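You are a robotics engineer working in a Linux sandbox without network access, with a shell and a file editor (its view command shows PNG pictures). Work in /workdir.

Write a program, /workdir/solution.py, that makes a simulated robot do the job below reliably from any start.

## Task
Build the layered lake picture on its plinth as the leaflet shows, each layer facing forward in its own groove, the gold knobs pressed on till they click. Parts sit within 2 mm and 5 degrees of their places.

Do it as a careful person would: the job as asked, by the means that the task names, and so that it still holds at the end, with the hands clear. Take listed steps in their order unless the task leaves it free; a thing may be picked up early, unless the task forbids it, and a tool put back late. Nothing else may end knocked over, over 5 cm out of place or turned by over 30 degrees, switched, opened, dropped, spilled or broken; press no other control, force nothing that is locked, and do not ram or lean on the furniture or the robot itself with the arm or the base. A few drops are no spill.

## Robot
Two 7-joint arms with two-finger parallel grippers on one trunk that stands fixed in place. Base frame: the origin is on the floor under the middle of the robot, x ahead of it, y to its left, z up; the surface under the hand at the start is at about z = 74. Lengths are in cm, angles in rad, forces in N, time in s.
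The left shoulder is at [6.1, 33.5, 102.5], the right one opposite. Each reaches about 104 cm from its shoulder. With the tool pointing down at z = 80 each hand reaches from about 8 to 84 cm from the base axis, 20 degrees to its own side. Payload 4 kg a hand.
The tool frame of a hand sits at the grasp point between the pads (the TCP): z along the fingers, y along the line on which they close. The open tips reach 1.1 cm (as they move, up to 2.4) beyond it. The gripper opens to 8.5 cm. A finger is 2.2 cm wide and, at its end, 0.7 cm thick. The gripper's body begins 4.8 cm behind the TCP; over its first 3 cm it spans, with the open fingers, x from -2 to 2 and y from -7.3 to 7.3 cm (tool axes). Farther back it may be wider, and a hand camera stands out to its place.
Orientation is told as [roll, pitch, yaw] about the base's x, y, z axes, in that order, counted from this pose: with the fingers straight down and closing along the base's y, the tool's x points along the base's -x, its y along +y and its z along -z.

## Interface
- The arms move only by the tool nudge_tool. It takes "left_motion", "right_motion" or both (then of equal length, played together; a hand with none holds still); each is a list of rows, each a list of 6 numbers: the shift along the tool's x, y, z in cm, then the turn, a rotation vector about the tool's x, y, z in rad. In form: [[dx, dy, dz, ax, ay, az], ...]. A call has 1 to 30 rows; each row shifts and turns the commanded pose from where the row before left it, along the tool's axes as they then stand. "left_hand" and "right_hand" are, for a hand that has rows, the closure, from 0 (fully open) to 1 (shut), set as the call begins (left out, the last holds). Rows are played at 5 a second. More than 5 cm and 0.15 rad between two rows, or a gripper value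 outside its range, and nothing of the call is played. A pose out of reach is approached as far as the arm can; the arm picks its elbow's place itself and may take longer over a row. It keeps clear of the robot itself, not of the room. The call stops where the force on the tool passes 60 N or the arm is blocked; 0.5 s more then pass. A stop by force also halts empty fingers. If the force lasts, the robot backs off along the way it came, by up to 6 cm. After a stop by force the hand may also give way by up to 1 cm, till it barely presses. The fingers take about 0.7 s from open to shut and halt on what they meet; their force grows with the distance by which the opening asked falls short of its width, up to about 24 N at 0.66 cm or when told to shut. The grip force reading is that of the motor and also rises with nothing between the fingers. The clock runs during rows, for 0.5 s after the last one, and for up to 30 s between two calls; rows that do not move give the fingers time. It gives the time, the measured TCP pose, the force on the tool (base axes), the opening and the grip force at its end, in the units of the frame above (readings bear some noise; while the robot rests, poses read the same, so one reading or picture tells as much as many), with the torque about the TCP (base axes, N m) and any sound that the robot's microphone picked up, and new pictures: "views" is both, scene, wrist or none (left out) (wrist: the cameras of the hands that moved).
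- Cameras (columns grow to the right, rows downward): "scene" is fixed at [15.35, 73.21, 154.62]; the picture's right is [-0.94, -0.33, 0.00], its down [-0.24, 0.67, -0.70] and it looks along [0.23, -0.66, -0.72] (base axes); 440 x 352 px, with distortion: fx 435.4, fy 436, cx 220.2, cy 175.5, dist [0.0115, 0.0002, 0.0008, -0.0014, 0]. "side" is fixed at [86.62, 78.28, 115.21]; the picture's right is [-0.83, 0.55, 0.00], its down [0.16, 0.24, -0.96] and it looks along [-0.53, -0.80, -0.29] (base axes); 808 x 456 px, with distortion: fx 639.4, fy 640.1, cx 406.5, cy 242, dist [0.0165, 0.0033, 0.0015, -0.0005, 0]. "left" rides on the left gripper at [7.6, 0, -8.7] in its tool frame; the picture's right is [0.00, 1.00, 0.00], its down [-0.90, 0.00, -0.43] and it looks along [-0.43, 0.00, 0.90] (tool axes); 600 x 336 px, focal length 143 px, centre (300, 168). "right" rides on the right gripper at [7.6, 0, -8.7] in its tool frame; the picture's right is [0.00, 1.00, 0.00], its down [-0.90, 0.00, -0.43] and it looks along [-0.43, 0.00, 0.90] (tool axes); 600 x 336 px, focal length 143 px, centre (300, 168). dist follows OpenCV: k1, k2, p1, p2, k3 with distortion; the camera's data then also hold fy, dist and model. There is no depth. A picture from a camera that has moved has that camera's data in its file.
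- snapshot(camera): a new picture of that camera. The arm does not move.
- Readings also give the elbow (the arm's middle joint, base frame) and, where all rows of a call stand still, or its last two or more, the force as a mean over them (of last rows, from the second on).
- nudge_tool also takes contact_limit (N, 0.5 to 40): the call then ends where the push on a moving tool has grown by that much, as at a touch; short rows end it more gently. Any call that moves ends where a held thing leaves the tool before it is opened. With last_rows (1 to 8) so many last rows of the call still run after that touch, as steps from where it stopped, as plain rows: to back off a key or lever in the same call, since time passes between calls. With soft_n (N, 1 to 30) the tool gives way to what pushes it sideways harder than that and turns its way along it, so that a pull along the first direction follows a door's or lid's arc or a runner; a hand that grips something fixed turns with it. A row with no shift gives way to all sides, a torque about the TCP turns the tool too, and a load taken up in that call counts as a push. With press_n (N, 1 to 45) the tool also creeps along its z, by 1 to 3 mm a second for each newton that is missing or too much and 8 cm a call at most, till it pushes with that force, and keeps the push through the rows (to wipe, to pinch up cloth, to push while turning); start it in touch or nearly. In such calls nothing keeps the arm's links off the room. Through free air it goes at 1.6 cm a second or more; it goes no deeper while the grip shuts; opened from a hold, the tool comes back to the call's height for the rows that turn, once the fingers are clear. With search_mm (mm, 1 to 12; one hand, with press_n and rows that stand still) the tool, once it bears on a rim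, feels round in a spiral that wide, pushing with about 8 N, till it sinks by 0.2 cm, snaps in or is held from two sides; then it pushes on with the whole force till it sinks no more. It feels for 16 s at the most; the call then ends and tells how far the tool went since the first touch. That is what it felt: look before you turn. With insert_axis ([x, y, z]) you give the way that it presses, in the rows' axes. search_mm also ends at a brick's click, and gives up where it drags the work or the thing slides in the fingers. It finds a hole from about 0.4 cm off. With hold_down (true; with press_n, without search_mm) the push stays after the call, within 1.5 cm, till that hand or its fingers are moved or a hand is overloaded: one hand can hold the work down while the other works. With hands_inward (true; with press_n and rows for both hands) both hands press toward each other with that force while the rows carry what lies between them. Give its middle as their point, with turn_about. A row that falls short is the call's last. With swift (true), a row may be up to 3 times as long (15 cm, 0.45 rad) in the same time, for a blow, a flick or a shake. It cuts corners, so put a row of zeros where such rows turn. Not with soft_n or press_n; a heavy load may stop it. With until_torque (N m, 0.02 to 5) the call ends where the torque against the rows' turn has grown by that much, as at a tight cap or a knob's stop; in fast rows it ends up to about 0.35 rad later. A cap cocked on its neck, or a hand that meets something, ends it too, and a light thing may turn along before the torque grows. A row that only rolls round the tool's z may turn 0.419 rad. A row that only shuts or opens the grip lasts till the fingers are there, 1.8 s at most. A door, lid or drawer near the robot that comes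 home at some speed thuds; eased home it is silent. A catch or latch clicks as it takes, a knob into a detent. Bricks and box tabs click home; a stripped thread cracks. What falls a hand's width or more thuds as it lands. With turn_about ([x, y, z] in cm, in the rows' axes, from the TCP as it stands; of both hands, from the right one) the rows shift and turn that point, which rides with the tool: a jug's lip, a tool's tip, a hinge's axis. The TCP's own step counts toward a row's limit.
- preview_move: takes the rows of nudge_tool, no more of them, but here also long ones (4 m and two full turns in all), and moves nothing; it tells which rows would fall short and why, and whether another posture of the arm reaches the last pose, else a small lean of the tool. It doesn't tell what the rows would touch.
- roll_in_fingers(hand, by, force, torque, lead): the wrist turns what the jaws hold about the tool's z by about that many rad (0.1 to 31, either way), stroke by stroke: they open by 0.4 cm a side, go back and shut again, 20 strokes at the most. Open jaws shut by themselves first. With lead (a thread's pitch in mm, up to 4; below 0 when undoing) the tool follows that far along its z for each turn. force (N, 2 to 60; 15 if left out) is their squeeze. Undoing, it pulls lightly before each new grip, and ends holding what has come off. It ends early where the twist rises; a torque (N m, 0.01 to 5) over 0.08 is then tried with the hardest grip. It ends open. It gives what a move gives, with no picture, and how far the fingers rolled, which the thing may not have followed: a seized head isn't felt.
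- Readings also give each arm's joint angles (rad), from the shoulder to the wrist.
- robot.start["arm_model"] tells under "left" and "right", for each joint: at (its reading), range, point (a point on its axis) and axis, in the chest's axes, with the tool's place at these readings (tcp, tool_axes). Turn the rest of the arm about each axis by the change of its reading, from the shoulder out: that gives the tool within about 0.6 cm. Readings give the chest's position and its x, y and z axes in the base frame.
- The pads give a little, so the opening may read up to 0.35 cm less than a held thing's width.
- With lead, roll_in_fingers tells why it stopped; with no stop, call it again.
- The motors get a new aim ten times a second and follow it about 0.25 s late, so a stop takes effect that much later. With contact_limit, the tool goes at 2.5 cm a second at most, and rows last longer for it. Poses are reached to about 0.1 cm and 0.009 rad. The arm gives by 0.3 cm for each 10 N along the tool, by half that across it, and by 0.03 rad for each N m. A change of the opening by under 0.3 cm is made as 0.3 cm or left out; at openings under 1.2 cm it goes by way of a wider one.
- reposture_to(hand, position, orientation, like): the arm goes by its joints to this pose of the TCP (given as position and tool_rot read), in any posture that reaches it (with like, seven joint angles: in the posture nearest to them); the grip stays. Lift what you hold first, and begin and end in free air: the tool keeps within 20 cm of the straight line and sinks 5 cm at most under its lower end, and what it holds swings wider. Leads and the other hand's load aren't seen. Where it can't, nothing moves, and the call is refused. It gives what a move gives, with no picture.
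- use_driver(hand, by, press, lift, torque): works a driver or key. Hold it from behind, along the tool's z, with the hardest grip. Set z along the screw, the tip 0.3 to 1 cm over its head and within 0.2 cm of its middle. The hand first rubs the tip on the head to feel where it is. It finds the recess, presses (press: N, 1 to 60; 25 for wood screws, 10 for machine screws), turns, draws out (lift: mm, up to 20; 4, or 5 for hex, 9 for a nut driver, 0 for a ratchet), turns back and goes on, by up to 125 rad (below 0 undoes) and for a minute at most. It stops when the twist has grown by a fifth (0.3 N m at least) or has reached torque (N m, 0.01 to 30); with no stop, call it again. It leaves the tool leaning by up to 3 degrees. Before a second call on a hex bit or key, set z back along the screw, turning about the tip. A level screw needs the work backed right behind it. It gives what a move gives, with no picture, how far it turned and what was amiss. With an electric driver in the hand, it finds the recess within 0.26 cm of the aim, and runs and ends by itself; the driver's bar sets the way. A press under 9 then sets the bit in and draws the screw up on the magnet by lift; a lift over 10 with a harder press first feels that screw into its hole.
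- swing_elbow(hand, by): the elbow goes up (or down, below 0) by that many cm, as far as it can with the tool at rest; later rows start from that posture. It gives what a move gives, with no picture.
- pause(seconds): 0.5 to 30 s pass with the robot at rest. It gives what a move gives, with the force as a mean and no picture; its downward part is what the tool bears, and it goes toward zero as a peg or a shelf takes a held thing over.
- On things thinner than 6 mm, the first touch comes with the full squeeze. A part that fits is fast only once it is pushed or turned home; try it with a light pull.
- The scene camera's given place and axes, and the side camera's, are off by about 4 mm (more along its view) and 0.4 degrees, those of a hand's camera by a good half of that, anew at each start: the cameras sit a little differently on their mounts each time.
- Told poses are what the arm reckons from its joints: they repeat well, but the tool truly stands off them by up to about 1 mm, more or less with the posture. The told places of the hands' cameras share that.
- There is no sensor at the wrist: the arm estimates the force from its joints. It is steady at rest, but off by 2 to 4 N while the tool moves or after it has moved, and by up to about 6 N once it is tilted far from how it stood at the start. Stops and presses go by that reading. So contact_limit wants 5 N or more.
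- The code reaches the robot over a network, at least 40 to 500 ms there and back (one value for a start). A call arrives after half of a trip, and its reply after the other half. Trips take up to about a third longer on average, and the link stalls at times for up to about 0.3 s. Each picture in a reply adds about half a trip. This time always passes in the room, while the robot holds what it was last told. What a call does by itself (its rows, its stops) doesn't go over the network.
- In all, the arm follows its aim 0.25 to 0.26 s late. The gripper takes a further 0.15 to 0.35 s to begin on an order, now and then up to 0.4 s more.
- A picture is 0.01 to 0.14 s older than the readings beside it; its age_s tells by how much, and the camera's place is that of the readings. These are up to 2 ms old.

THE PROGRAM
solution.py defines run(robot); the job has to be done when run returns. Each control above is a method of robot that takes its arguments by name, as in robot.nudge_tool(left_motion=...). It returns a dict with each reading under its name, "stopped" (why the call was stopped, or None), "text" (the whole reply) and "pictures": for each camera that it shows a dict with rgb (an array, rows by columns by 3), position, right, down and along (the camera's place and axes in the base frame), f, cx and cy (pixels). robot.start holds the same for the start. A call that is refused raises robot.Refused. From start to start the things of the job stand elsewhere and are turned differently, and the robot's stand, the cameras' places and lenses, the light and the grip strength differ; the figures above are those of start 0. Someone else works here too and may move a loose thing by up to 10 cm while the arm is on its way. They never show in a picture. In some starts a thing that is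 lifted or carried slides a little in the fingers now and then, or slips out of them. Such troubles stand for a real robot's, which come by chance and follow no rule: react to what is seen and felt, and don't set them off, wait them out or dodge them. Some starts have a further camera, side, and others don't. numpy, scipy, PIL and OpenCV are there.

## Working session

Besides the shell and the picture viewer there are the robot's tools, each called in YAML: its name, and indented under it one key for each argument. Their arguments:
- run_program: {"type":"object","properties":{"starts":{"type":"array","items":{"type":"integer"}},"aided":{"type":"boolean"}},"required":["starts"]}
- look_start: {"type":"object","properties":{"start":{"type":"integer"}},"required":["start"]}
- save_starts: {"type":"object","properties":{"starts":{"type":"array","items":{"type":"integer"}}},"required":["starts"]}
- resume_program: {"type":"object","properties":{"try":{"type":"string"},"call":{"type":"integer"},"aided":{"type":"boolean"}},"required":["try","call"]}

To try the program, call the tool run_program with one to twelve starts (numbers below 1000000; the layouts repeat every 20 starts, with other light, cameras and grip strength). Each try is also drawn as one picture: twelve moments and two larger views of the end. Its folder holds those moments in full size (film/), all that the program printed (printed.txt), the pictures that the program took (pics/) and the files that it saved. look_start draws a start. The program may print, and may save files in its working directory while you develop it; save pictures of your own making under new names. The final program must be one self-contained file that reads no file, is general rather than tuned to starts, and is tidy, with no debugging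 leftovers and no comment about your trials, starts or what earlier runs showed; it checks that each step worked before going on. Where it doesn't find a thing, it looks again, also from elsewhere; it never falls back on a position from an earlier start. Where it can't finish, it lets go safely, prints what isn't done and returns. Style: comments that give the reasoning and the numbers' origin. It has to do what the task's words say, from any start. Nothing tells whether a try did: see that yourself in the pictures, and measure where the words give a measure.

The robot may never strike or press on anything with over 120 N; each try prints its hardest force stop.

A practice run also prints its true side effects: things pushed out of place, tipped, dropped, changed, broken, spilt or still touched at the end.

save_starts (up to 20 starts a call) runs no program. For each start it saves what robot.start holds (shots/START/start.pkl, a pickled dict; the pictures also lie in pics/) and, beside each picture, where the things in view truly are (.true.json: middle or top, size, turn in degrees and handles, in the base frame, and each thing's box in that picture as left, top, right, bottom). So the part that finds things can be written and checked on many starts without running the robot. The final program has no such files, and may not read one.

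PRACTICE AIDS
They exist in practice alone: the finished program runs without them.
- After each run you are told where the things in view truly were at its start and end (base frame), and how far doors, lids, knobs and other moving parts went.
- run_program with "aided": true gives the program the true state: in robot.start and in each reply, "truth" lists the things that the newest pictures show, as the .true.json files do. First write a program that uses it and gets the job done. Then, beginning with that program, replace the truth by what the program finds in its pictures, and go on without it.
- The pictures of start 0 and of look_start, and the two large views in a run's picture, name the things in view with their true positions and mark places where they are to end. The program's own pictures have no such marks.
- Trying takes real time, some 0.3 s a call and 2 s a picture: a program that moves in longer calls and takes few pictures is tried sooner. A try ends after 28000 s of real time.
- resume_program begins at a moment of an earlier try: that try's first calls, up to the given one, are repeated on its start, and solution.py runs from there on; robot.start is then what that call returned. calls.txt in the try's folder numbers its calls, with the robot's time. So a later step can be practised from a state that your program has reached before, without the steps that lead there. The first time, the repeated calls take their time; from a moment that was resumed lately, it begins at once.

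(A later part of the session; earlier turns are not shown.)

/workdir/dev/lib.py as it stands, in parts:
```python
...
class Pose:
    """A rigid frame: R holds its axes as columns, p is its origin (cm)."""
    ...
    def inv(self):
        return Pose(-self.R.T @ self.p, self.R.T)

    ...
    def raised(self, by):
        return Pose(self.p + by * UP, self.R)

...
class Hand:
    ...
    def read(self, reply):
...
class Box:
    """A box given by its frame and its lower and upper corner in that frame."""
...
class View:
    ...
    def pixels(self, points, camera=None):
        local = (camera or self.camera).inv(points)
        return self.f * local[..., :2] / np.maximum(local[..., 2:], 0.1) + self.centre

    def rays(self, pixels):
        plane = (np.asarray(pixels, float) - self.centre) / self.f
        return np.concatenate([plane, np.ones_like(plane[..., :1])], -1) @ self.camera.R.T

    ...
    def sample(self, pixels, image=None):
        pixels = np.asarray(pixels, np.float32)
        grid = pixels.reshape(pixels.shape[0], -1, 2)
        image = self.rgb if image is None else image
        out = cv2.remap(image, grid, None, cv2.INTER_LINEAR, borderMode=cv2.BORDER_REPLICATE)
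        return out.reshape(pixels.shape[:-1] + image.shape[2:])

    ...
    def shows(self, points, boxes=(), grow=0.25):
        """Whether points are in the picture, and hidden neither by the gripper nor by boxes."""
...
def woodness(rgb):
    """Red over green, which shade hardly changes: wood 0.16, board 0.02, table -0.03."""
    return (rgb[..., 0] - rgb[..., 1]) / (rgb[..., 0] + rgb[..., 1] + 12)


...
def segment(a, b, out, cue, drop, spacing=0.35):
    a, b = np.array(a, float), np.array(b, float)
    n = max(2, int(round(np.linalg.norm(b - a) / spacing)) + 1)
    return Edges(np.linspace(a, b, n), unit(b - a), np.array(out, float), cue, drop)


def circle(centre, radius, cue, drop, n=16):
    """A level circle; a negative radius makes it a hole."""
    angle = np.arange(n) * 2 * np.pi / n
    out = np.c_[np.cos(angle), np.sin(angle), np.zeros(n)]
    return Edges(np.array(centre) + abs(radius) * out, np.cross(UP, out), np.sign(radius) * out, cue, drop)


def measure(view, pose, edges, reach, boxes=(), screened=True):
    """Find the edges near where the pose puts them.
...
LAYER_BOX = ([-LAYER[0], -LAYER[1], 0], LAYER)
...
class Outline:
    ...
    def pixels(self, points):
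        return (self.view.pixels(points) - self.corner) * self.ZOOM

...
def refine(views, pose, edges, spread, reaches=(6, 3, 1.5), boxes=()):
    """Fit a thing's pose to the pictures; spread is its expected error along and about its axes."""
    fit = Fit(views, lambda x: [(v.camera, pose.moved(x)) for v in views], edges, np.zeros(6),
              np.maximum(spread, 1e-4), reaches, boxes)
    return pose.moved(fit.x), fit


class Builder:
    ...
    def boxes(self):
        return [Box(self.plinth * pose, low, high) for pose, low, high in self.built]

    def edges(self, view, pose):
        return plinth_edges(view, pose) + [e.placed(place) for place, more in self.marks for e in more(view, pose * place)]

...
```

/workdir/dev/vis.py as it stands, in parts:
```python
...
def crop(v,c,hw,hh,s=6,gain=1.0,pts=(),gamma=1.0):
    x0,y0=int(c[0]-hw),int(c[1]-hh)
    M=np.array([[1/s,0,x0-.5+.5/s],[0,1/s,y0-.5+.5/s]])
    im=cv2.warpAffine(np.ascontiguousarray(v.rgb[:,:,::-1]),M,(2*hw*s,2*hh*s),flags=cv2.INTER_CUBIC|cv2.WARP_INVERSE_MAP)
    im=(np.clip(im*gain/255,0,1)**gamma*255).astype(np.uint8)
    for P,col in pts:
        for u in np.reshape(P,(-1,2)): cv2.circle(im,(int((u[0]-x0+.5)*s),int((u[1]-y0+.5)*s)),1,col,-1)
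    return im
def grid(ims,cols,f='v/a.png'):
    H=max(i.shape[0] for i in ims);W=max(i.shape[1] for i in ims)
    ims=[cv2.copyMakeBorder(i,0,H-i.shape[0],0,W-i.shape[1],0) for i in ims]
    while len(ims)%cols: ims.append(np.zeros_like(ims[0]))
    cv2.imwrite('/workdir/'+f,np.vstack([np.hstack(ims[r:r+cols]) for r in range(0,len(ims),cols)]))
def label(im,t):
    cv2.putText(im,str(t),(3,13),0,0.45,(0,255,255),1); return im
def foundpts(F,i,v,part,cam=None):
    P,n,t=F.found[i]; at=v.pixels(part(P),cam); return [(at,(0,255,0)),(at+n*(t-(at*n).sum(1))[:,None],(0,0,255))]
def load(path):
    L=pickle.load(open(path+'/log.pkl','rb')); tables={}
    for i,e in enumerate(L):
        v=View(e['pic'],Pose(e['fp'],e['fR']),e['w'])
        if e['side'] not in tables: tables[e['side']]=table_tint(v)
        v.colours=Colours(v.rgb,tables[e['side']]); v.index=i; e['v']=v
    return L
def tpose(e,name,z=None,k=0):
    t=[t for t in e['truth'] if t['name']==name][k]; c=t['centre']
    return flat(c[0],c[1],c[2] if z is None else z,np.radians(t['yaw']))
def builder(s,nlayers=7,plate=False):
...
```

```bash
cd /workdir && cat src/n_small.py; cat dev/rec.py dev/e9.py dev/e12.py dev/res.py dev/vis.py dev/b.sh dev/n.sh dev/mk.sh
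```

```text
    # ---- knobs and roses

    def obstacles(self):
        """What the gripper has to keep off, but for the table and the small loose things."""
        x, y, z = PLINTH
        # The leaflet leans back by some 30 degrees from a foot that lies 16 cm or more beyond the boards' middle.
        leaflet = Pose([self.leaflet_x, self.plinth.p[1], TABLE], turn([0, 0.5, 0]))
        return [Box(self.plinth, [-x, -y, -z], [x, y, 0]),
                Box(self.plinth * Pose([0, SLOT[1], 0]), [-PLATE[0], -PANEL[1], 0], [PLATE[0], PANEL[1], PANEL[2] + PLATE[2]]),
                Box(self.board, np.negative(BOARD), [*BOARD[:2], 0]),
                Box(self.rack_board, np.negative(BOARD), [*BOARD[:2], 1.2]),
                Box(leaflet, [0, -32, 0], [30, 32, 32]),
                *(Box(self.plinth * seat, [-1, -1, 0], [1, 1, height]) for seat, height in self.crowns)]

    def close_looks(self, hand, point, taken):
        """Pictures of a point from three sides and from 15 cm up; from sides other than those already taken."""
        boxes, hull = self.obstacles(), np.r_[BODY, finger_points(6, 7)]
        options, extra = [], []
        for z in (15, 20, 24):
            for yaw in np.arange(12) * np.pi / 6:
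                poses = [camera_over(point + about_z(yaw) @ [x, y, 0], point[2] + z, yaw) for x, y in ((2, -8), (-7, 0), (2, 8))]
                poses = [pose for pose in poses if clearance(pose(hull), boxes) > 1.2
                         and not any(box.hides(pose(MOUNT.p), point[None], 1.3)[0] for box in boxes[1:2])]
                ways = [pose for a, b in zip(poses, poses[1:]) for pose in hand.line(b, 2, a)]
                if len(poses) > 1 and all(clearance(pose(hull), boxes) > 0.8 for pose in ways):
                    options.append(poses)
                    extra.append(z + 6 * (3 - len(poses)) + sum(8 * np.cos(yaw - view.tool.yaw) ** 2 for view in taken[:1]))
            if sum(len(poses) == 3 for poses in options) > 4:
                break
        try:
            poses = self.easiest(hand, options, lambda poses: poses, np.array(extra))
        except Trouble:
            return []
        self.approach(hand, poses[0], 7.0)
        views = [hand.look()]
        for pose in poses[1:]:
            hand.move(pose)
            views.append(hand.look())
        return views

    def approach(self, hand, goal, opening=None):
        """Go to a pose: low, if the way there is free, else over the frame."""
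        low = max(min(hand.aim.p[2], goal.p[2] + 4), goal.p[2], TABLE + 8)
        way, hull = hand.route(goal, low, hand.aim, hand.q), np.r_[BODY, finger_points(2, 7), [[0, 0, 5]]]
        boxes = self.obstacles()
        free = way and all(clearance(pose(hull), boxes) > 1.5 for pose in way[0] if pose.p[2] >= low - 0.01)
        hand.travel(goal, low if free else hand.safe, opening)

    def inspect(self, hand, kind, point):
        """Look closely at a spot. Returns the pose of the part there and the ground round it, or None."""
        views = []
        for _ in range(3):
            views += self.close_looks(hand, point, views)
            outlines = [o for o in (Outline(view, point, kind, hand.table) for view in views) if 1.5 < o.area < 7]
            if len(outlines) < 2 or (kind is not PinkRose and (goldness(outlines) > 0) != (kind is Knob)):
                note("  not", kind.name, point, len(outlines), len(outlines) > 1 and goldness(outlines))
                return None
            pose, cost, lead = pose_small(outlines, kind, point)
            note("  small", kind.name, views[-1].index, pose([0, 0, 1 if kind is Knob else 1.3]), pose.R[:, 2], "cost %.2f lead %.2f" % (cost, lead))
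            point = pose([0, 0, kind.middle])
            if cost > 2.2:                # not the same in all pictures: it may have been moved meanwhile
                views = []
            elif lead > 0.3 or len(views) > 3:
                # What rests on a level top has that top's height, which is known better than it is seen.
                gap = LEVELS - lowest(pose, kind)
                gap = gap[np.abs(gap).argmin()]
                pose = pose.raised(gap * (-0.2 < gap < 0.45))
                return pose, Ground([outline.view for outline in outlines] + [self.overview], pose, kind)
        return None

    def locate(self, hand, kind):
        """Find a loose part of this kind, from one high place after another."""
        middle = (self.plinth.p[:2] + self.board.p[:2]) / 2
        places = [middle + [-4, 0], middle + [8, 0], self.plinth.p[:2] + [-8, 14], self.plinth.p[:2] + [8, 12],
                  self.board.p[:2] + [-8, -14]]
        tried = []
        for place in [None] * (self.overview is not None) + places:
            if place is not None:
                self.overview = self.look_down(hand, place, TOP + 26, [0, np.pi])
            for point in small_spots(self.overview, kind, self.obstacles()[1:2], middle):
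                taken = tried + self.emptied * (place is None) + [(self.plinth * seat).p for seat, _ in self.crowns]
                if not 12 < point[0] < self.leaflet_x + 3 or any(np.linalg.norm((point - other)[:2]) < 2 for other in taken):
                    continue
                found = self.inspect(hand, kind, point)
                if found:
                    self.emptied.append(point)
                    return found
                tried.append(point)
            if place is not None:
                self.emptied = []
        raise Awkward("no loose %s is to be seen" % kind.name)

    def plan_carry(self, hand, kind, part, ground, goals, doubt):
        """How to carry a round part to one of the goals: (pick, put, grip), or None.

        The tool leans against the part's axis; about that axis it is free to turn, at both ends.
        At most doubt points of the gripper may lie where the pictures leave open if there is room.
        """
        boxes, best = self.obstacles(), (np.inf, None)
        fingers, wide = finger_points(kind.width, kind.width + 1.2), finger_points(kind.width, kind.width + 2) * [1.4, 1, 1]
        spins = [flat(0, 0, 0, yaw) for yaw in np.radians(np.arange(0, 360, 20))]
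        seat = self.plinth.inv(goals[0].p)
        seat = abs(seat[0]) < PLINTH[0] and abs(seat[1]) < PLINTH[1]

        def ends(places, grip, seat):
            found = []
            for place in (place * spin for place in places for spin in spins):
                tool = place * grip
                if tool.R[2, 2] > -np.cos(0.9) or abs(tool.R[2, 1]) > 0.35:
                    continue
                # From the seat the hand also steps aside, to bring the camera over it.
                poses = [tool, tool * Pose(-MOUNT.p * [1, 1, 0])] if seat else [tool]
                rise = min(hand.chain.ceiling(pose) - pose.p[2] for pose in poses)
                room = clearance(tool(BODY), boxes) if rise > 4 else 0
                q = hand.chain.posture(tool.raised(2), margin=0.25) if room > 0.7 and self_clear(tool) else None
                if q is not None and (seat or ground.occupied(tool(BODY)) <= doubt / 8):
                    cost = 4 * max(abs(q[6]) - 2.2, 0) + 30 * bool(q[2]) + 30 * (1 + tool.R[2, 2]) + 20 * abs(tool.R[2, 1])
                    crowd = 0 if seat else ground.occupied(tool(wide))
                    cost += 60 * sum(np.linalg.norm(miss.p - tool.p) < 2 and abs(miss.R[:, 1] @ tool.R[:, 1]) > 0.9
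                                     and miss.R[:, 2] @ tool.R[:, 2] > 0.95 for miss in self.misses)
                    found.append((cost + 6 * max(2 - room, 0) + 0.3 * max(10 - rise, 0) + 0.3 * crowd, q[6], place))
            return found

        def free(ends, grip, seat):
            return [end for end in ends for points in [(end[2] * grip)(fingers)]
                    if clearance(points, boxes) > 0.12 and (seat or ground.occupied(points) <= doubt)]

        tilts = np.radians([tilt_of(part), tilt_of(goals[0])])
        families = [(30 * (1 - np.cos(abs(lean) - tilts)).max(), round_grips(kind, lean))
                    for lean in np.radians(sorted(np.arange(-172.5, 181, 7.5), key=abs))
                    if np.abs(abs(lean) - tilts).max() < 0.9]
        if kind is Knob and np.abs(np.cos(tilts)).max() < 0.1:
            families += [(0, end_grips(yaw)) for yaw in (0, np.pi)]
        for least, grips in families:
            if not grips or least + 8 * grips[0][0] > best[0]:
                continue
            picks = ends([part], grips[len(grips) // 3][1], False)
            puts = ends(goals, grips[len(grips) // 3][1], seat) if picks else []
            for flaw, grip in grips if puts else []:
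                if 8 * flaw > best[0]:
                    break
                starts = free(picks, grip, False)
                pairs = [(a[0] + b[0] + 8 * flaw + 0.7 * abs(a[1] - b[1]) + 0.5 * abs(a[1] - hand.q[6] - hand.q[2]), (a[2], b[2], grip))
                         for b in (free(puts, grip, seat) if starts else []) for a in starts]
                best = min([best] + pairs, key=lambda option: option[0])
        return best[1]

    def take_small(self, hand, kind, part, grip):
        self.approach(hand, (part * grip).raised(3.5), kind.width + 1.2)
        shift = seen_shift(hand, hand.look(), kind, part)
        note("  before grip", shift)
        if shift is None or np.linalg.norm(shift) > 0.6:
            raise Trouble("the %s isn't where it was" % kind.name)
        self.misses.append(part * grip)
        held, view = self.take(hand, part, grip, kind.width, frail=kind is not Knob)
        self.misses.pop()
        hand.safe = CLEAR + 2
        hand.move((hand.aim.raised(2), 0.7))
        return held, view

    def free_spot(self, hand, point, shunned):
        """A place near the point with bare and level ground all round it, well within the right hand's reach."""
        colours = self.overview.colours
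        bare = np.where(footprint(self.board, BOARD[0] + 1, BOARD[1] + 1),
                        *(plan(self.overview, ground, TABLE + 0.4) > 0.5 for ground in (colours.plain, colours.table)))
        on = footprint(self.board, BOARD[0] - 3, BOARD[1] - 3)
        off = ~footprint(self.board, BOARD[0] + 3, BOARD[1] + 3) & ~footprint(self.rack_board, BOARD[0] + 3, BOARD[1] + 3)
        room = ndimage.distance_transform_edt(ndimage.binary_closing(bare)) * CELL * (on | off)

        def distance(other):
            return np.linalg.norm(GRID - other[:2], axis=-1)

        for other in shunned:
            room[near(other, 6)] = 0
        cost = (0.2 * distance(point) + np.abs(distance(self.right.chain.points[1]) - 40) + 8 * np.maximum(6 - room, 0)
                + 3 * np.maximum(distance(hand.chain.points[1]) - 64, 0)
                + 2 * np.maximum(22 - distance(self.plinth.p), 0) + 2 * np.maximum(34 - GRID[..., 0], 0)
                + 2 * np.maximum(GRID[..., 0] + 12 - self.leaflet_x, 0) + 10 * ~on + 1000 * (room < 2.5))
        at = np.unravel_index(cost.argmin(), cost.shape)
        if room[at] < 2.5:
            raise Trouble("there is no free place on the table")
        return np.r_[GRID[at], TABLE + BOARD[2] * on[at]]

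    @staticmethod
    def resting(kind, spot, tilt, heading):
        pose = along(tilted(tilt, heading))
        return pose.shifted(spot - [*pose([0, 0, kind.middle])[:2], lowest(pose, kind) - 0.05])

    def put_down(self, hand, kind, goal):
        """Set a held knob or rose down, the tool at this pose, and draw back."""
        hand.travel(goal.raised(2.2), hand.safe)
        hand.touch(goal.p[2])
        hand.let_go(kind.width + 0.9, 4)

    def plan_step(self, hand, kind, part, ground, goal, shunned):
        """The next carry, (pick, put, grip), and whether it ends short of the goal."""
        def carry(part, goals):
            return self.plan_carry(hand, kind, part, ground, goals, doubt) if goals else None

        def lying(part):                # only a standing knob can be held deep enough in the pads for its pin
            return kind is Knob and tilt_of(part) > 20

        def onward(part):
            return carry(part, [self.resting(kind, spot, 0, 0) if lying(part) else goal])

        for doubt in (0, 8, 32):
            spot = self.free_spot(hand, part.p, shunned)
            way = onward(part)
            if way:
                return way, lying(part)
            shunned.append(part([0, 0, kind.middle]))
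            spot = self.free_spot(hand, part.p, shunned)
            for tilt in kind.rests:
                rests = [self.resting(kind, spot, tilt, heading) for heading in range(0, 360 if tilt else 1, 45)]
                way = carry(part, rests) and (carry(part, [rest for rest in rests if onward(rest)]) or carry(part, rests))
                if way:
                    return way, True
        raise Awkward("the %s can't be gripped as it lies" % kind.name)

    def fetch_small(self, hand, kind, goal):
        """Pick up a part in a grip that will do at the goal; one that lies awkwardly is first turned over."""
        found, shunned = self.locate(hand, kind), []
        for _ in range(5):
            (pick, put, grip), detour = self.plan_step(hand, kind, *found, goal, shunned)
            note("  way", detour, put.p, "lean %.0f pick %.0f put %.0f" % (180 - tilt_of(grip), 180 - tilt_of(pick * grip), 180 - tilt_of(put * grip)), grip.R[2, 0] < 0, grip.inv([0, 0, np.mean(kind.flank)]))
            held, view = self.take_small(hand, kind, pick, grip)
            if not detour:
                return held, put, view
            self.put_down(hand, kind, put * held.inv)
            self.emptied = [point for point in self.emptied if np.linalg.norm(point - put.p) > 4]
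            found = self.inspect(hand, kind, put([0, 0, kind.middle])) if hand is self.right else None
            if found is None:       # the left hand only brings it over to the right, which has the better reach
                raise Awkward("the %s has to be looked for again" % kind.name)
        raise Awkward("the %s can't be gripped as it lies" % kind.name)

    def place_knob(self, hand, seat):
        """Put a knob loosely over its pin. Returns the tool's pose there and the middle of the knob's top."""
        top = Pose([0, SLOT[1], PANEL[2] + PLATE[2]])
        held, put, first = self.fetch_small(hand, Knob, self.plinth * seat)
        grip = (self.plinth * seat).inv * put * held.inv
        # The frame has some play on the plinth, so the pin is found from the plate, seen from right above it.
        view = self.hover(hand, lambda plinth: (plinth * seat * grip * Pose(-MOUNT.p * [1, 1, 0])).raised(3.5),
                          lambda view: [Box(view.tool * held, [-1, -1, 0], [1, 1, 3.5])])
        plate, fit = refine([view], self.plinth * top, fitted_plate_edges, [0.15, 0.15, 0.03, 0, 0, 0.01], (3, 1.5))
        note("  plate", view.index, fit.x[:3], np.degrees(fit.x[5]), fit.error[:2], fit.count, fit.sought)
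        note("  in hand", *[None if s is None else v.tool.R.T @ s for v in (first, view) for s in [seen_shift(hand, v, Knob, v.tool * held)]])
        home = plate * top.inv * seat * grip
        depth = PIN - PLATE[2]
        # A touch off the pin's middle tells how far the knob has slid in the pads.
        aside = home.shifted(0.35 * home.R[:, 1])
        hand.move(aside.raised(3.5), aside.raised(depth + 2))
        rim = hand.touch(home.p[2] + depth - 0.25)
        note("  rim %.2f" % (rim - home.p[2] - depth))
        # The hole has under 1 mm of play and the arm scatters by half that, so the nearest places get two goes.
        if not hand.feed(home, rim, max(rim - depth, home.p[2]) + 0.2, pattern(0.11, 0.25) + pattern(0.1, 0.42)):
            raise Trouble("the knob doesn't go on its pin")
        middle = np.r_[(hand.pose * held).p[:2], (self.plinth * seat).p[2] + Knob.height]
        hand.let_go(Knob.width + 0.8, 3.5)
        return home, middle

    def set_knob(self, hand, sign):
        seat = Pose([sign * SLOT[0], SLOT[1], PANEL[2] + PLATE[2]])
        tool, middle = self.place_knob(hand, seat)
        # The pads would slide along the knob before it clicks, so their tips press it home.
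        for _ in range(2):
            high = hand.feel(tool, middle, 0.7)
            note("  top %.2f" % high)
            if high < -0.35:
                raise Trouble("the knob isn't on its pin")
            clicked = any(hand.press(force) for force in (16, 22, 30))
            note("  pressed", clicked, hand.pose.p - tool.p)
            hand.move(hand.aim.raised(4))
            if clicked:
                self.crowns.append((seat, Knob.height))
                return
        raise GiveUp("the knob doesn't click")

    def set_rose(self, hand, kind, sign):
        seat = Pose([sign * ROSE_HOLE[0], ROSE_HOLE[1], -PEG])
        # The pads reach past the flower for a surer hold; the rose drops the last 0.55 cm by itself.
        held, put, first = self.fetch_small(hand, kind, (self.plinth * seat).raised(0.55))
        grip = (self.plinth * seat).inv * put.raised(-0.55) * held.inv
        view = self.hover(hand, lambda plinth: plinth * Pose([0, -3.5, PEG + 2.2]) * seat * grip,
                          lambda view: [Box(view.tool * held, [-1.2, -1.2, -1], [1.2, 1.2, kind.height])])
        plinth, fit = refine([view], self.plinth, plinth_edges, [0.15, 0.15, 0.03, 0, 0, 0.01], (3, 1.5), self.boxes())
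        note("  front", view.index, fit.x[:3], np.degrees(fit.x[5]), fit.error[:2], fit.count, fit.sought)
        home = plinth * seat * grip
        # A touch beside the hole tells how far the rose has slid in the pads.
        aside = home.shifted(-sign * plinth.R[:, 0])
        hand.move(aside.raised(PEG + 2.2))
        rim = hand.touch(home.p[2] + PEG - 0.25)
        slid = rim - home.p[2] - PEG
        shifts = [seen_shift(hand, first, kind, first.tool * held), seen_shift(hand, view, kind, (view.tool * held).raised(-slid))]
        note("  rim %.2f" % slid, *[None if s is None else v.tool.R.T @ s for v, s in zip((first, view), shifts)])
        end = max(rim - PEG, home.p[2] + 0.55) + 0.05
        if not hand.feed(home, rim, end, [np.zeros(3)]):
            hand.press(9, 2, search_mm=4)
            note("  search", hand.pose.p - home.p, "%.2f %.2f" % (rim - hand.pose.p[2], rim - end))
            if hand.pose.p[2] > rim - 0.6 * (rim - end) and not hand.feed(home, rim, end, pattern(0.11, 0.4)):
                raise Trouble("the %s doesn't go into its hole" % kind.name)
        hand.let_go(kind.width + 0.6, 3)
        high = hand.feel(home, (plinth * seat)([0, 0, kind.height]), 0.7)
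        note("  rose top %.2f" % high)
        if high > 0.15:
            hand.press(8)
            note("  pressed", hand.pose.p - home.p)
        hand.move(hand.aim.raised(4))
        hand.look()
        if high < -0.35:
            raise Trouble("the %s isn't in its hole" % kind.name)
        self.crowns.append((seat, kind.height))

    # ---- the whole job

    def recover(self, hand):
        """After a failed step: put back what the hand holds, and take the hand up."""
        if hand.origin and hand.width > 0.15:
            place, opening = hand.origin
            try:
                hand.travel(place.raised(3.5), hand.safe)
            except Trouble:
                place = place.at_height(TABLE + 2.5)        # then wherever it is, but set down, not dropped
            hand.touch(place.p[2])
            hand.let_go(opening, 4)
        hand.origin, hand.safe, self.overview = None, CLEAR, None
        hand.move(hand.aim.at_height(max(hand.aim.p[2], min(CLEAR, hand.chain.ceiling(hand.aim)))))

    def attempt(self, step, hand, *arguments):
        """Do a step; where it fails, start it afresh. A knob or rose may then go to the other hand."""
        small = step in (self.set_knob, self.set_rose)
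        for _ in range(9 if small else 5):
            try:
                self.use(hand)
                note("==", step.__name__, arguments, hand.side, hand.robot.n, "t%.0f" % hand.robot.t)
                return step(hand, *arguments)
            except FAILURES as why:
                reason = why
                note("!!", step.__name__, why, hand.robot.n, traceback.format_exc()[-400:] * (not isinstance(why, Trouble)))
                print("!!", step.__name__, why)
                with suppress(*FAILURES):
                    hand.look()
                    self.recover(hand)
                if small and isinstance(why, Awkward):
                    hand = self.other(hand)
        raise GiveUp(reason)

    def build(self):
        right, left = self.right, self.left
        steps = [("the look at the kit", self.survey, right),
                 ("the first side", self.set_side, right),
                 ("the second side", self.set_side, right),
                 *(("the %s layer" % name, self.set_layer, left, name) for name in LAYERS),
                 ("the top plate", self.set_plate, right),
                 ("the left knob", self.set_knob, right, -1),
                 ("the right knob", self.set_knob, right, 1),
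                 ("the green rose", self.set_rose, right, GreenRose, 1),
                 ("the pink rose", self.set_rose, right, PinkRose, -1)]
        for number, (_, *step) in enumerate(steps):
            try:
                self.attempt(*step)
            except GiveUp as why:
                print("Stopped: %s. Not done: %s." % (why, ", ".join(name for name, *_ in steps[number:])))
                break
        else:
            print("The lake picture is built.")
        for hand in (self.left, self.right):
            with suppress(*FAILURES):
                self.park(hand)


# ---- development only: keep every picture with the truth beside it
import pickle, sys, os, traceback
np.set_printoptions(suppress=True, precision=2, linewidth=200)
LOG = []
TRUTH = {}
NOTES = open('notes.txt', 'w')
def note(*a):
    print(*a, file=NOTES, flush=True)
class Spy:
    def __init__(self, robot):
        self.r = robot; self.start = robot.start; self.Refused = robot.Refused; self.n = 0; self.t = 0
        self.keep(robot.start)
    def keep(self, reply):
        self.truth = reply.get('truth') or getattr(self, 'truth', None)
        if 'time_s' in reply and 'left_position' in reply: self.arm = reply
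        self.t = reply.get('time_s', self.t)
    def __getattr__(self, name):
        def call(**k):
            if name == 'swing_elbow': note('   before swing', np.array(self.arm[k['hand'] + '_joint angles']))
            reply = getattr(self.r, name)(**k); self.n += 1; self.keep(reply); self.last = reply
            if name != 'snapshot' and name != 'preview_move':
                s = 'left' if 'left_motion' in k or k.get('hand') == 'left' else 'right'
                opts = {a: b for a, b in k.items() if not a.endswith('_motion') and a not in ('position', 'like', 'orientation')}
                if name != 'nudge_tool' or reply['stopped'] or 'reach' in reply['text'] or 'heard' in reply['text'] or 'sound' in reply['text']:
                    extra = [l for l in reply['text'].split('\n') if not l.startswith(('left_', 'right_', 'chest', 'time_s'))]
                    note('   #%d t%.0f' % (self.n, self.t), name[:5], s[0], opts, np.array(reply[s + '_position']), 'F', np.array(reply[s + '_force']), 'w', reply[s + '_gripper_width'], ' | '.join(e.split('; the commanded')[0] for e in extra if 'joints allow' not in e)[:230], np.array(reply[s + '_joint angles']) if name != 'nudge_tool' else '')
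            return reply
        return call
_look = Hand.look
def look(self, *a, **k):
    aim = self.aim
    v = _look(self, *a, **k); r = self.robot.last
    f = sys._getframe(1); tag = f.f_code.co_name + '<' + f.f_back.f_code.co_name
    LOG.append(dict(tag=tag, n=self.robot.n, side=self.side, pic=r['pictures'][self.side], ap=aim.p, aR=aim.R, w=self.width, q=self.q,
                    fp=self.fix.p, fR=self.fix.R, truth=r.get('truth'), t=self.robot.t))
    v.index = len(LOG) - 1
    if 0.1 < self.width and self.origin and r.get('truth'):
        t = min((t for t in r['truth'] if 'board' not in t['name'] and 'plinth' not in t['name']), default=None,
                key=lambda t: np.linalg.norm(np.array(t['centre']) - v.tool([0, 0, {12.9: 4.4, 1.4: 4.1}.get(t['size'][0], 1.8)])))
        if t: note('  ~true in hand', v.index, t['name'], v.tool.inv(t['centre']), 'tilt', t['tilt'])
    return v
Hand.look = look
def save():
    pickle.dump(LOG, open('log.pkl', 'wb'))

def run(robot):
    robot=Spy(robot)
    try: Builder(robot).build()
    except Exception:
        note(traceback.format_exc()[-900:]); print('CRASH')
    finally: save()

class Dev(Builder):
    def attempt(self, step, hand, *arguments):
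        if step in (self.set_side, self.set_layer, self.set_plate):
            def once(hand, *a):
                try: return step(hand, *a)
                except Lost:
                    p = hand.pose.p.copy(); note('LOST', step.__name__, a, p); print('LOST', step.__name__, a, p.round(1), hand.robot.n)
                    self.recover(hand)
                    for d in ([-5, 0], [5, 0]): self.look_down(hand, p[:2] + d, TOP + 27)
                    note([t for t in hand.robot.truth if t['tilt'] > 2 and t['size'][0] != 2.4])
                    if a: self.rack_pose = self.rack_pose
            once.__name__ = step.__name__
            try: return super().attempt(once, hand, *arguments)
            except GiveUp as why: print('GAVE UP', why); return
        try: return super().attempt(step, hand, *arguments)
        except GiveUp as why: print('GAVE UP', why)

def run(robot):
    robot=Spy(robot)
    try: Dev(robot).build()
    except Exception:
        note(traceback.format_exc()[-900:]); print('CRASH')
    finally: save()

def restore(robot, run):
    """dev: the builder's state after the top plate of an earlier try"""
    L = pickle.load(open('/workdir/runs/%s/log.pkl' % run, 'rb'))
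    b = Builder(robot); T = {}
    for e in L:
        h = getattr(b, e['side']); h.fix = Pose(e['fp'], e['fR'])
        if h.table is None: h.table = table_tint(View(e['pic'], Pose(), e['w']))
        for t in e['truth'] or []: T[t['name']] = t
    P = lambda n, z: flat(*T[n]['centre'][:2], z, np.radians(T[n]['yaw']))
    b.plinth, b.board, b.rack_board = P('picture plinth', 76.4), P('picture frame board', 74.8) * flat(0,0,0,np.pi/2), P('picture layer board', 74.8) * flat(0,0,0,np.pi/2)
    b.leaflet_x = b.board.p[0] + 16; b.calibrated = {b.left, b.right}; b.parked = {b.left}
    for s in (-1, 1): b.built.append((flat(s * SLOT[0], SLOT[1], 0, np.pi * (s > 0)), *SIDE_BOX))
    for k in range(7): b.built.append((Pose([0, SLOT[1] + GROOVE_PITCH * (3 - k), 0]), *LAYER_BOX))
    seat = Pose([0, SLOT[1], PANEL[2] + PLATE[2]]); b.built.append((seat, *PLATE_BOX)); b.marks = [(seat, fitted_plate_edges)]
    b.right.closure = 1 - b.right.width / 8.5
    b.track_plinth(b.right.look())
    return b
exec(open('/workdir/dev/lib.py').read())
def note(*a): pass
import pickle,glob,json,sys,time
np.set_printoptions(suppress=True,precision=2,linewidth=220)
def truth(e,name): return [t for t in e['truth'] if t['name']==name]
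def crop(v,c,hw,hh,s=6,gain=1.0,pts=(),gamma=1.0):
    x0,y0=int(c[0]-hw),int(c[1]-hh)
    M=np.array([[1/s,0,x0-.5+.5/s],[0,1/s,y0-.5+.5/s]])
    im=cv2.warpAffine(np.ascontiguousarray(v.rgb[:,:,::-1]),M,(2*hw*s,2*hh*s),flags=cv2.INTER_CUBIC|cv2.WARP_INVERSE_MAP)
    im=(np.clip(im*gain/255,0,1)**gamma*255).astype(np.uint8)
    for P,col in pts:
        for u in np.reshape(P,(-1,2)): cv2.circle(im,(int((u[0]-x0+.5)*s),int((u[1]-y0+.5)*s)),1,col,-1)
    return im
def grid(ims,cols,f='v/a.png'):
    H=max(i.shape[0] for i in ims);W=max(i.shape[1] for i in ims)
    ims=[cv2.copyMakeBorder(i,0,H-i.shape[0],0,W-i.shape[1],0) for i in ims]
    while len(ims)%cols: ims.append(np.zeros_like(ims[0]))
    cv2.imwrite('/workdir/'+f,np.vstack([np.hstack(ims[r:r+cols]) for r in range(0,len(ims),cols)]))
def label(im,t):
    cv2.putText(im,str(t),(3,13),0,0.45,(0,255,255),1); return im
def foundpts(F,i,v,part,cam=None):
    P,n,t=F.found[i]; at=v.pixels(part(P),cam); return [(at,(0,255,0)),(at+n*(t-(at*n).sum(1))[:,None],(0,0,255))]
def load(path):
    L=pickle.load(open(path+'/log.pkl','rb')); tables={}
    for i,e in enumerate(L):
        v=View(e['pic'],Pose(e['fp'],e['fR']),e['w'])
        if e['side'] not in tables: tables[e['side']]=table_tint(v)
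        v.colours=Colours(v.rgb,tables[e['side']]); v.index=i; e['v']=v
    return L
def tpose(e,name,z=None,k=0):
    t=[t for t in e['truth'] if t['name']==name][k]; c=t['centre']
    return flat(c[0],c[1],c[2] if z is None else z,np.radians(t['yaw']))
def builder(s,nlayers=7,plate=False):
    class R: pass
    r=R(); r.start=pickle.load(open(f'/workdir/shots/{int(s)%20}/start.pkl','rb')); b=Builder(r)
    for k in (-1,1):
        slot=flat(k*SLOT[0],SLOT[1],0,np.pi*(k>0)); b.built.append((slot,*SIDE_BOX)); b.marks.append((slot,top_edges))
    for k in range(nlayers): b.built.append((Pose([0,SLOT[1]+GROOVE_PITCH*(3-k),0]),*LAYER_BOX))
    if plate: seat=Pose([0,SLOT[1],PANEL[2]+PLATE[2]]); b.built.append((seat,*PLATE_BOX)); b.marks=[(seat,fitted_plate_edges)]
    return b
cd /workdir; sh dev/mk.sh; cat dev/lib.py dev/rec.py dev/${1:-e9}.py > solution.py; python3 dev/lint.py
# n.sh run pattern [lines]: notes from the first match on
sed -n "/$2/,\$p" /workdir/runs/$1/notes.txt | grep -v "as much as was asked *$" | grep -v "^  miss" | cut -c1-${4:-190} | head -${3:-60}
cd /workdir; cat src/[a-y]_*.py > dev/lib.py
```

```bash
cd /workdir && cat dev/t44.py; ls runs | tail -30 | tr '\n' ' '; python3 - <<'E'
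import pickle
L=pickle.load(open('/workdir/runs/021_start211/log.pkl','rb'))
for i,e in enumerate(L[:52]): print(i,e['tag'],e['side'],e['n'],end=' | ')
print(L[47]['truth'][:3])
E
```

```text
exec(open('/workdir/dev/vis.py').read())
ims=[]
for s,i,n,box in ((211,47,6,LAYER_BOX),(211,43,5,LAYER_BOX),(216,52,7,PLATE_BOX),(216,60,7,PLATE_BOX)):
    L=load(f'runs/021_start{s}'); e=L[i]; v=e['v']; b=builder(s,n); b.plinth=tpose(e,'picture plinth',76.4)
    held=v.tool*(Pose([0,0,9.2],np.diag([1,-1,-1.])) if box is LAYER_BOX else Pose([0,0,0.6],np.diag([1,-1,-1.])))
    pose,F=refine([v],b.plinth,b.edges,[0.5,0.5,0.05,0,0,0.05],boxes=b.boxes()+[Box(held,*box)])
    print(s,i,F.x,F.count,F.sought)
    ims.append(label(crop(v,v.pixels(b.plinth.raised(4).p),100,70,4,1.2,foundpts(F,0,v,pose)),f'{s} {i}'))
grid(ims,2)
018_start1 018_start2 018_start21 018_start41 019_start100 019_start101 019_start103 019_start105 019_start107 019_start108 019_start109 019_start111 019_start112 019_start114 020_start1 020_start2 020_start21 020_start6 021_start200 021_start201 021_start203 021_start204 021_start205 021_start207 021_start208 021_start209 021_start211 021_start212 021_start214 021_start216 0 look_down<survey right 3 | 1 calibrate<use right 5 | 2 calibrate<use right 7 | 3 calibrate<use right 9 | 4 look_down<board_views right 11 | 5 look_down<board_views right 13 | 6 take_side<set_side right 15 | 7 take<take_side right 19 | 8 hover<set_side right 22 | 9 set_side<once right 31 | 10 look_down<board_views right 33 | 11 look_down<board_views right 35 | 12 take_side<set_side right 37 | 13 take<take_side right 41 | 14 hover<set_side right 44 | 15 set_side<once right 53 | 16 calibrate<use left 56 | 17 calibrate<use left 58 | 18 calibrate<use left 60 | 19 look_down<board_views left 62 | 20 look_down<board_views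 left 64 | 21 take_layer<set_layer left 66 | 22 take<take_layer left 70 | 23 hover<set_layer left 73 | 24 set_layer<once left 81 | 25 take_layer<set_layer left 83 | 26 take<take_layer left 87 | 27 hover<set_layer left 90 | 28 set_layer<once left 98 | 29 take_layer<set_layer left 100 | 30 take<take_layer left 104 | 31 hover<set_layer left 107 | 32 set_layer<once left 115 | 33 take_layer<set_layer left 117 | 34 take<take_layer left 121 | 35 hover<set_layer left 124 | 36 set_layer<once left 132 | 37 take_layer<set_layer left 134 | 38 take<take_layer left 138 | 39 hover<set_layer left 141 | 40 set_layer<once left 149 | 41 take_layer<set_layer left 151 | 42 take<take_layer left 155 | 43 hover<set_layer left 158 | 44 set_layer<once left 166 | 45 take_layer<set_layer left 168 | 46 take<take_layer left 172 | 47 hover<set_layer left 175 | 48 attempt<attempt left 194 | 49 take_layer<set_layer left 197 | 50 attempt<attempt left 198 | 51 look_down<board_views left 202 | [{'name': 'picture plinth', 'centre': [37.1, -11.4, 75.2], 'size': [18.0, 10.8, 2.4], 'yaw': 6.0, 'tilt': 0, 'foot_top_z': [74.0, 76.4]}, {'name': 'grooved frame side', 'centre': [43.6, -9.4, 81.5], 'size': [1.4, 6.0, 13.0], 'yaw': -174.0, 'tilt': 0, 'foot_top_z': [75.0, 88.0]}, {'name': 'grooved frame side', 'centre': [30.3, -10.7, 81.5], 'size': [1.4, 6.0, 13.0], 'yaw': 6.0, 'tilt': 0, 'foot_top_z': [75.0, 88.0]}]
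```

```bash
cd /workdir && for r in runs/0{16,17,18,19,20,21}_*; do grep -H "left the tool" $r/notes.txt | cut -c1-170; done; grep -h "corner" runs/021_*/notes.txt | awk '{printf "%s ", substr($2,1,5)}'
```

```text
runs/017_start18/notes.txt:   #222 t382 nudge r {} [ 40.2  -13.28  94.66] F [-0.8 -1.8 -1.7] w 0.0 heard: thud | stopped in row 9 (right hand): the held thing left the to
runs/017_start22/notes.txt:   #93 t171 nudge l {} [ 38.47  27.94 101.11] F [ 1.3 -0.9  1.1] w 0.0 stopped in row 5 (left hand): the held thing left the tool 
runs/018_start21/notes.txt:   #21 t33 nudge r {'right_hand': 0.7470588235294118} [ 46.01 -15.54  78.32] F [ 0.2 -0.4  0. ] w 2.15 heard: crack | stopped in row 1 (right h
runs/021_start200/notes.txt:   #250 t391 nudge l {} [ 45.69  27.21 101.07] F [-0.1 -0.8  0. ] w 0.0 stopped in row 5 (left hand): the held thing left the tool 
runs/021_start201/notes.txt:   #142 t305 nudge l {} [ 60.43  28.02 100.17] F [ 0.3  0.5 -0.4] w 0.0 stopped in row 4 (left hand): the held thing left the tool 
runs/021_start207/notes.txt:   #279 t454 nudge r {'right_hand': 0.7494117647058823} [ 58.49 -21.69  77.47] F [-0.3  0.5  2.8] w 2.29 stopped in row 3 (right hand): the he
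runs/021_start208/notes.txt:   #292 t463 nudge r {} [ 33.89 -21.07  78.06] F [-0.6  0.3 -1.6] w 2.29 stopped in row 1 (right hand): the held thing left the tool 
runs/021_start211/notes.txt:   #239 t383 nudge r {'contact_limit': 6} [ 37.59 -10.22  88.42] F [-1.5  2.2  3.5] w 1.41 stopped in row 7 (right hand): the held thing left 
runs/021_start211/notes.txt:   #240 t384 nudge r {} [ 37.6  -10.23  92.46] F [ 0.   2.4 -0.5] w 0.99 stopped in row 2 (right hand): the held thing left the tool 
0.150 0.132 -0.08 -0.16 -0.03 -0.04 0.109 -0.03 0.072 -0.06 0.063 -0.07 0.042 -0.04 0.067 0.027 -0.08 0.044 0.062 0.085 0.086 0.106 0.096 0.109 -0.05 0.101 0.050 0.144 0.100 0.072 0.048 -0.05 0.058 -0.08 -0.05 0.061 -0.05 0.020 -0.07 -0.07 -0.08 0.004 -0.08 -0.09 -0.06 0.100 0.029 0.143 0.136 0.099 0.128 0.079 -0.12 -0.08 -0.07 -0.10 -0.05 -0.05 -0.08 -0.04 -0.08 -0.03 -0.03 -0.06 -0.00 0.052 0.073 None None 0.040 -0.02 0.197 None -0.08 -0.07 -0.09 -0.07 -0.07 -0.02 -0.07 
```

```bash
cd /workdir && cat > dev/t45.py <<'E'
exec(open('/workdir/dev/vis.py').read())
ims=[]
for s,i,n in ((211,47,6),(211,44,6),(203,31,2),(203,32,3)):
    L=load(f'runs/021_start{s}'); e=L[i]; v=e['v']; b=builder(s,n); b.plinth=tpose(e,'picture plinth',76.4)
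    held=v.tool*(Pose([0,0,9.2],np.diag([1,-1,-1.])))
    hb=[Box(held,*LAYER_BOX)] if e['w']>0.1 else []
    pose,F=refine([v],b.plinth,b.edges,[0.5,0.5,0.05,0,0,0.05],boxes=b.boxes()+hb)
    print(s,i,e['tag'],F.x,F.count,F.sought,b.plinth.inv(v.camera.p))
    allp=np.concatenate([pose(k.points) for k in b.edges(v,pose)])
    ims.append(label(crop(v,v.pixels(b.plinth.raised(7).p),80,60,5,1.2,[(v.pixels(allp),(255,0,0))]+foundpts(F,0,v,pose)),f'{s} {i}'))
grid(ims,2)
E
python3 dev/t45.py
```

```text
211 47 hover<set_layer [ 0.15 -0.03  0.   -0.   -0.   -0.01] 77 100 [ 7.29  7.55 31.59]
211 44 set_layer<once [-0.1  -0.04 -0.    0.   -0.   -0.01] 124 137 [ 7.31 -0.16 25.43]
203 31 hover<set_layer [-0.08  0.    0.   -0.    0.   -0.01] 114 125 [-7.6   7.64 31.27]
203 32 set_layer<once [-0.03  0.01  0.01 -0.    0.   -0.01] 120 129 [-7.79  2.18 25.12]
```

View /workdir/v/a.png

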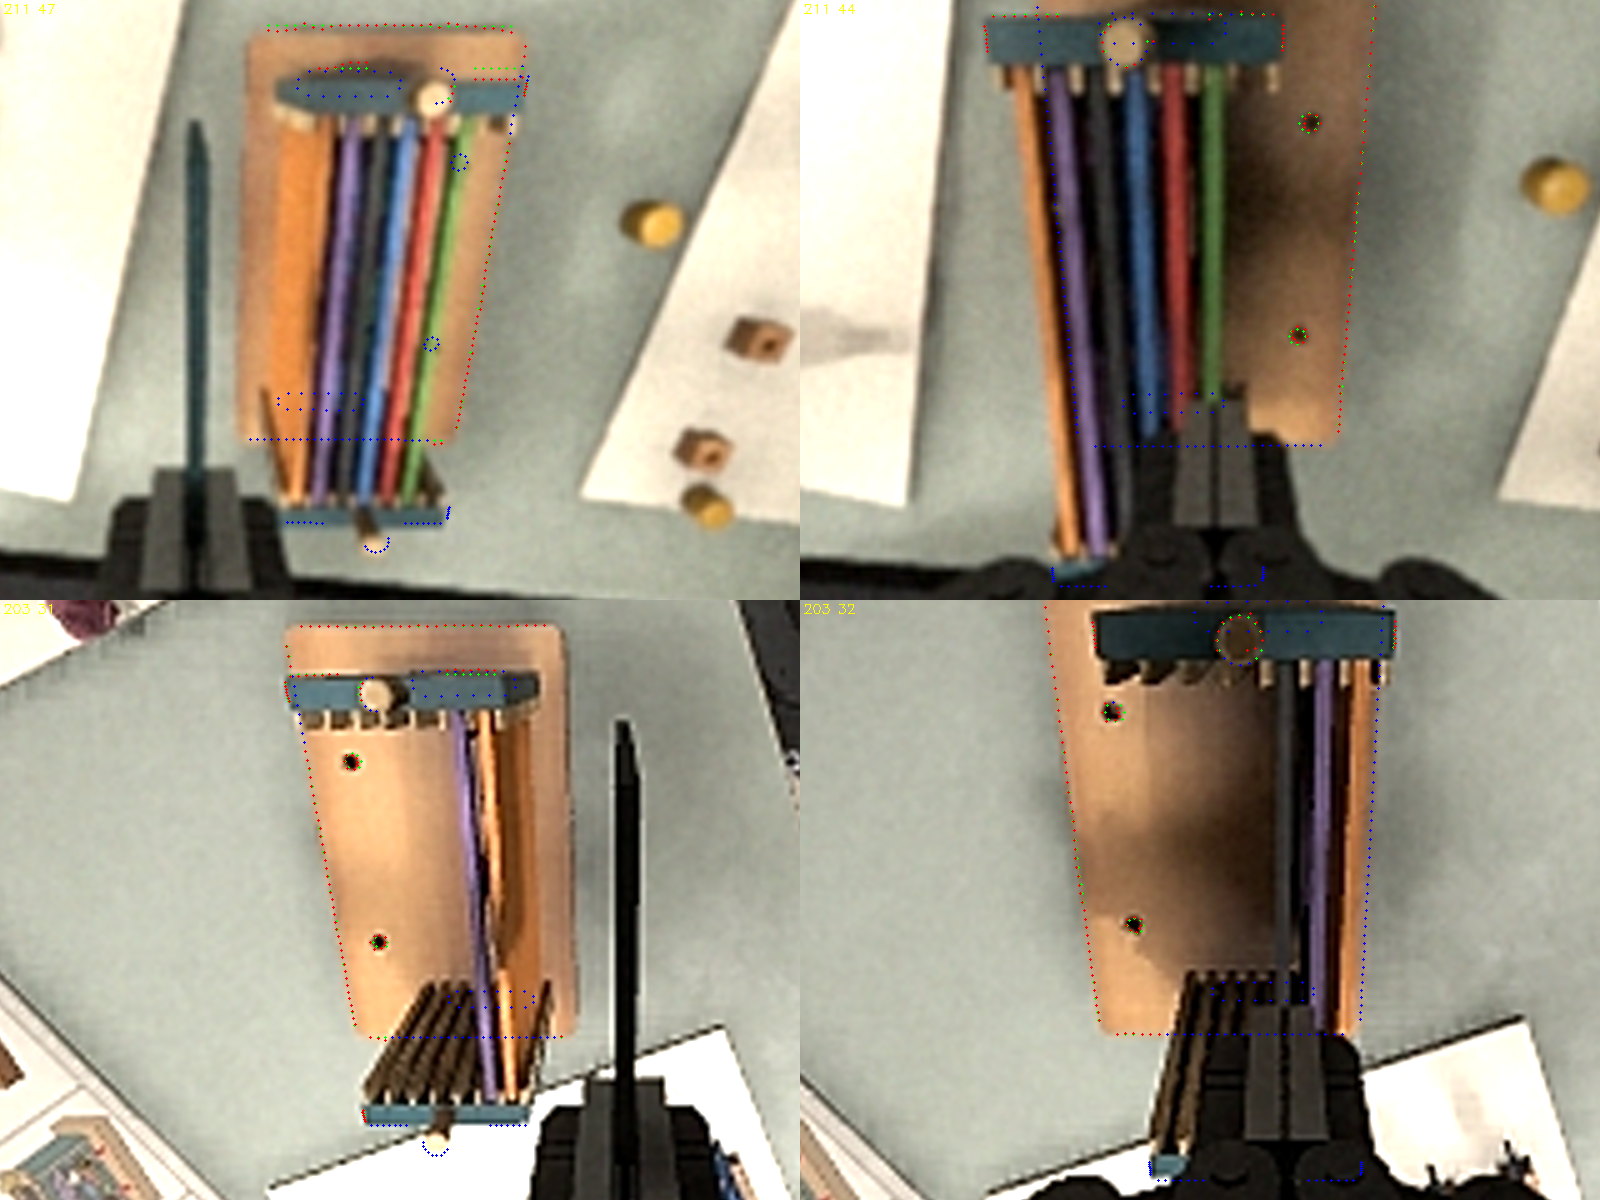

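```bash
cd /workdir && cat > dev/t46.py <<'E'
exec(open('/workdir/dev/vis.py').read())
L=load('runs/021_start211')
for i in (44,43,47,39):
    e=L[i]; v=e['v']; P=tpose(e,'picture plinth',76.4)*Pose([-0.1,-0.04,0])
    print(i,e['tag'],P.inv(v.camera.p))
    for x in np.arange(8.2,10.0,0.15):
        c=v.sample(v.pixels(P([[x,y,0] for y in np.arange(-4,4,0.3)]))[None])[0].mean(0)
        print('  %.2f'%x,c.round(0),'%.3f'%woodness(c),end='')
    print()
    pts,n,t,_=measure(v,P,segment([9,-4,0],[9,4,0],[1,0,0],woodness,0.04),3)
    print('found px',np.round(t-(v.pixels(P(pts))*n).sum(1),2))
E
python3 dev/t46.py
```

```text
44 set_layer<once [ 7.41 -0.12 25.43]
  8.20 [95. 69. 47.] 0.143  8.35 [101.  74.  51.] 0.144  8.50 [105.  77.  52.] 0.145  8.65 [108.  79.  54.] 0.145  8.80 [109.  82.  58.] 0.133  8.95 [106.  85.  65.] 0.100  9.10 [95. 85. 71.] 0.054  9.25 [89. 86. 75.] 0.012  9.40 [91. 92. 82.] -0.004  9.55 [ 99. 100.  89.] -0.008  9.70 [105. 106.  94.] -0.008  9.85 [110. 112. 100.] -0.007  10.00 [115. 116. 104.] -0.006
found px [ 0.52  0.51  0.24  0.06 -0.06 -0.06 -0.16 -0.46 -0.25 -0.32  0.39  0.3   0.13  0.32  0.31  0.39  0.38  0.26  0.33  0.54  0.46  0.21  0.34  0.28]
43 hover<set_layer [ 7.27  7.55 31.63]
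  8.20 [147. 112.  80.] 0.132  8.35 [154. 116.  83.] 0.133  8.50 [156. 117.  83.] 0.135  8.65 [157. 120.  86.] 0.131  8.80 [154. 120.  90.] 0.118  8.95 [140. 115.  89.] 0.094  9.10 [128. 113.  93.] 0.057  9.25 [128. 123. 106.] 0.020  9.40 [137. 137. 122.] 0.000  9.55 [141. 143. 128.] -0.006  9.70 [142. 144. 128.] -0.007  9.85 [143. 145. 130.] -0.006  10.00 [144. 146. 131.] -0.006
found px [-0.1  -0.28  0.14  0.72  0.64  1.    1.24  1.37  1.38  0.73  0.79  1.43  1.39  1.31  1.14  0.94  0.87  0.77  0.45  0.42  0.44  0.5   0.42  0.41]
47 hover<set_layer [ 7.39  7.59 31.59]
  8.20 [153. 116.  83.] 0.130  8.35 [159. 120.  86.] 0.133  8.50 [161. 122.  86.] 0.135  8.65 [162. 123.  89.] 0.131  8.80 [159. 124.  92.] 0.119  8.95 [143. 116.  90.] 0.100  9.10 [127. 111.  90.] 0.065  9.25 [127. 120. 104.] 0.025  9.40 [142. 141. 127.] 0.002  9.55 [148. 149. 134.] -0.005  9.70 [150. 152. 137.] -0.006  9.85 [151. 153. 138.] -0.008  10.00 [152. 155. 139.] -0.009
found px [-0.4   0.75  1.09  1.18  1.6   1.84  1.08  1.54  1.45  1.47  1.52  1.53  1.64  1.31  1.31  1.41  1.37  1.08  0.74  0.35  0.57  1.5   0.32  0.31]
39 hover<set_layer [ 7.32  7.65 31.67]
  8.20 [154. 117.  84.] 0.131  8.35 [163. 124.  89.] 0.131  8.50 [167. 126.  90.] 0.134  8.65 [169. 128.  92.] 0.134  8.80 [169. 131.  97.] 0.122  8.95 [158. 129. 101.] 0.096  9.10 [137. 120.  98.] 0.061  9.25 [135. 129. 112.] 0.021  9.40 [143. 143. 127.] -0.001  9.55 [148. 151. 135.] -0.007  9.70 [151. 154. 138.] -0.007  9.85 [154. 156. 140.] -0.007  10.00 [155. 158. 142.] -0.008
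found px [-0.06 -0.06  0.19  0.09  0.26  0.63  0.94  1.07  1.1   1.17  1.13  0.94  0.87  0.97  0.87  0.7   0.15  0.51  0.25  0.27  0.29  0.36  0.44  0.4 ]
```

```bash
cd /workdir && cat > dev/t47.py <<'E'
exec(open('/workdir/dev/vis.py').read())
L=load('runs/021_start216'); ims=[]
for i in (0,8,23,52):
    e=L[i]; v=e['v']; im=crop(v,(300,250),200,86,3,1.3,gamma=0.7)
    g=np.stack(np.meshgrid(np.arange(100,500,2),np.arange(164,336,2)),-1).reshape(-1,2).astype(float)
    P=v.camera.p+v.rays(g)*40; hid=~v.shows(P)
    for u in g[hid]: cv2.circle(im,(int((u[0]-100+.5)*3),int((u[1]-164+.5)*3)),0,(0,0,255),-1)
    ims.append(label(im,'%d w%.1f'%(i,e['w'])))
grid(ims,1)
E
python3 dev/t47.py
```

```text
(no output)
```

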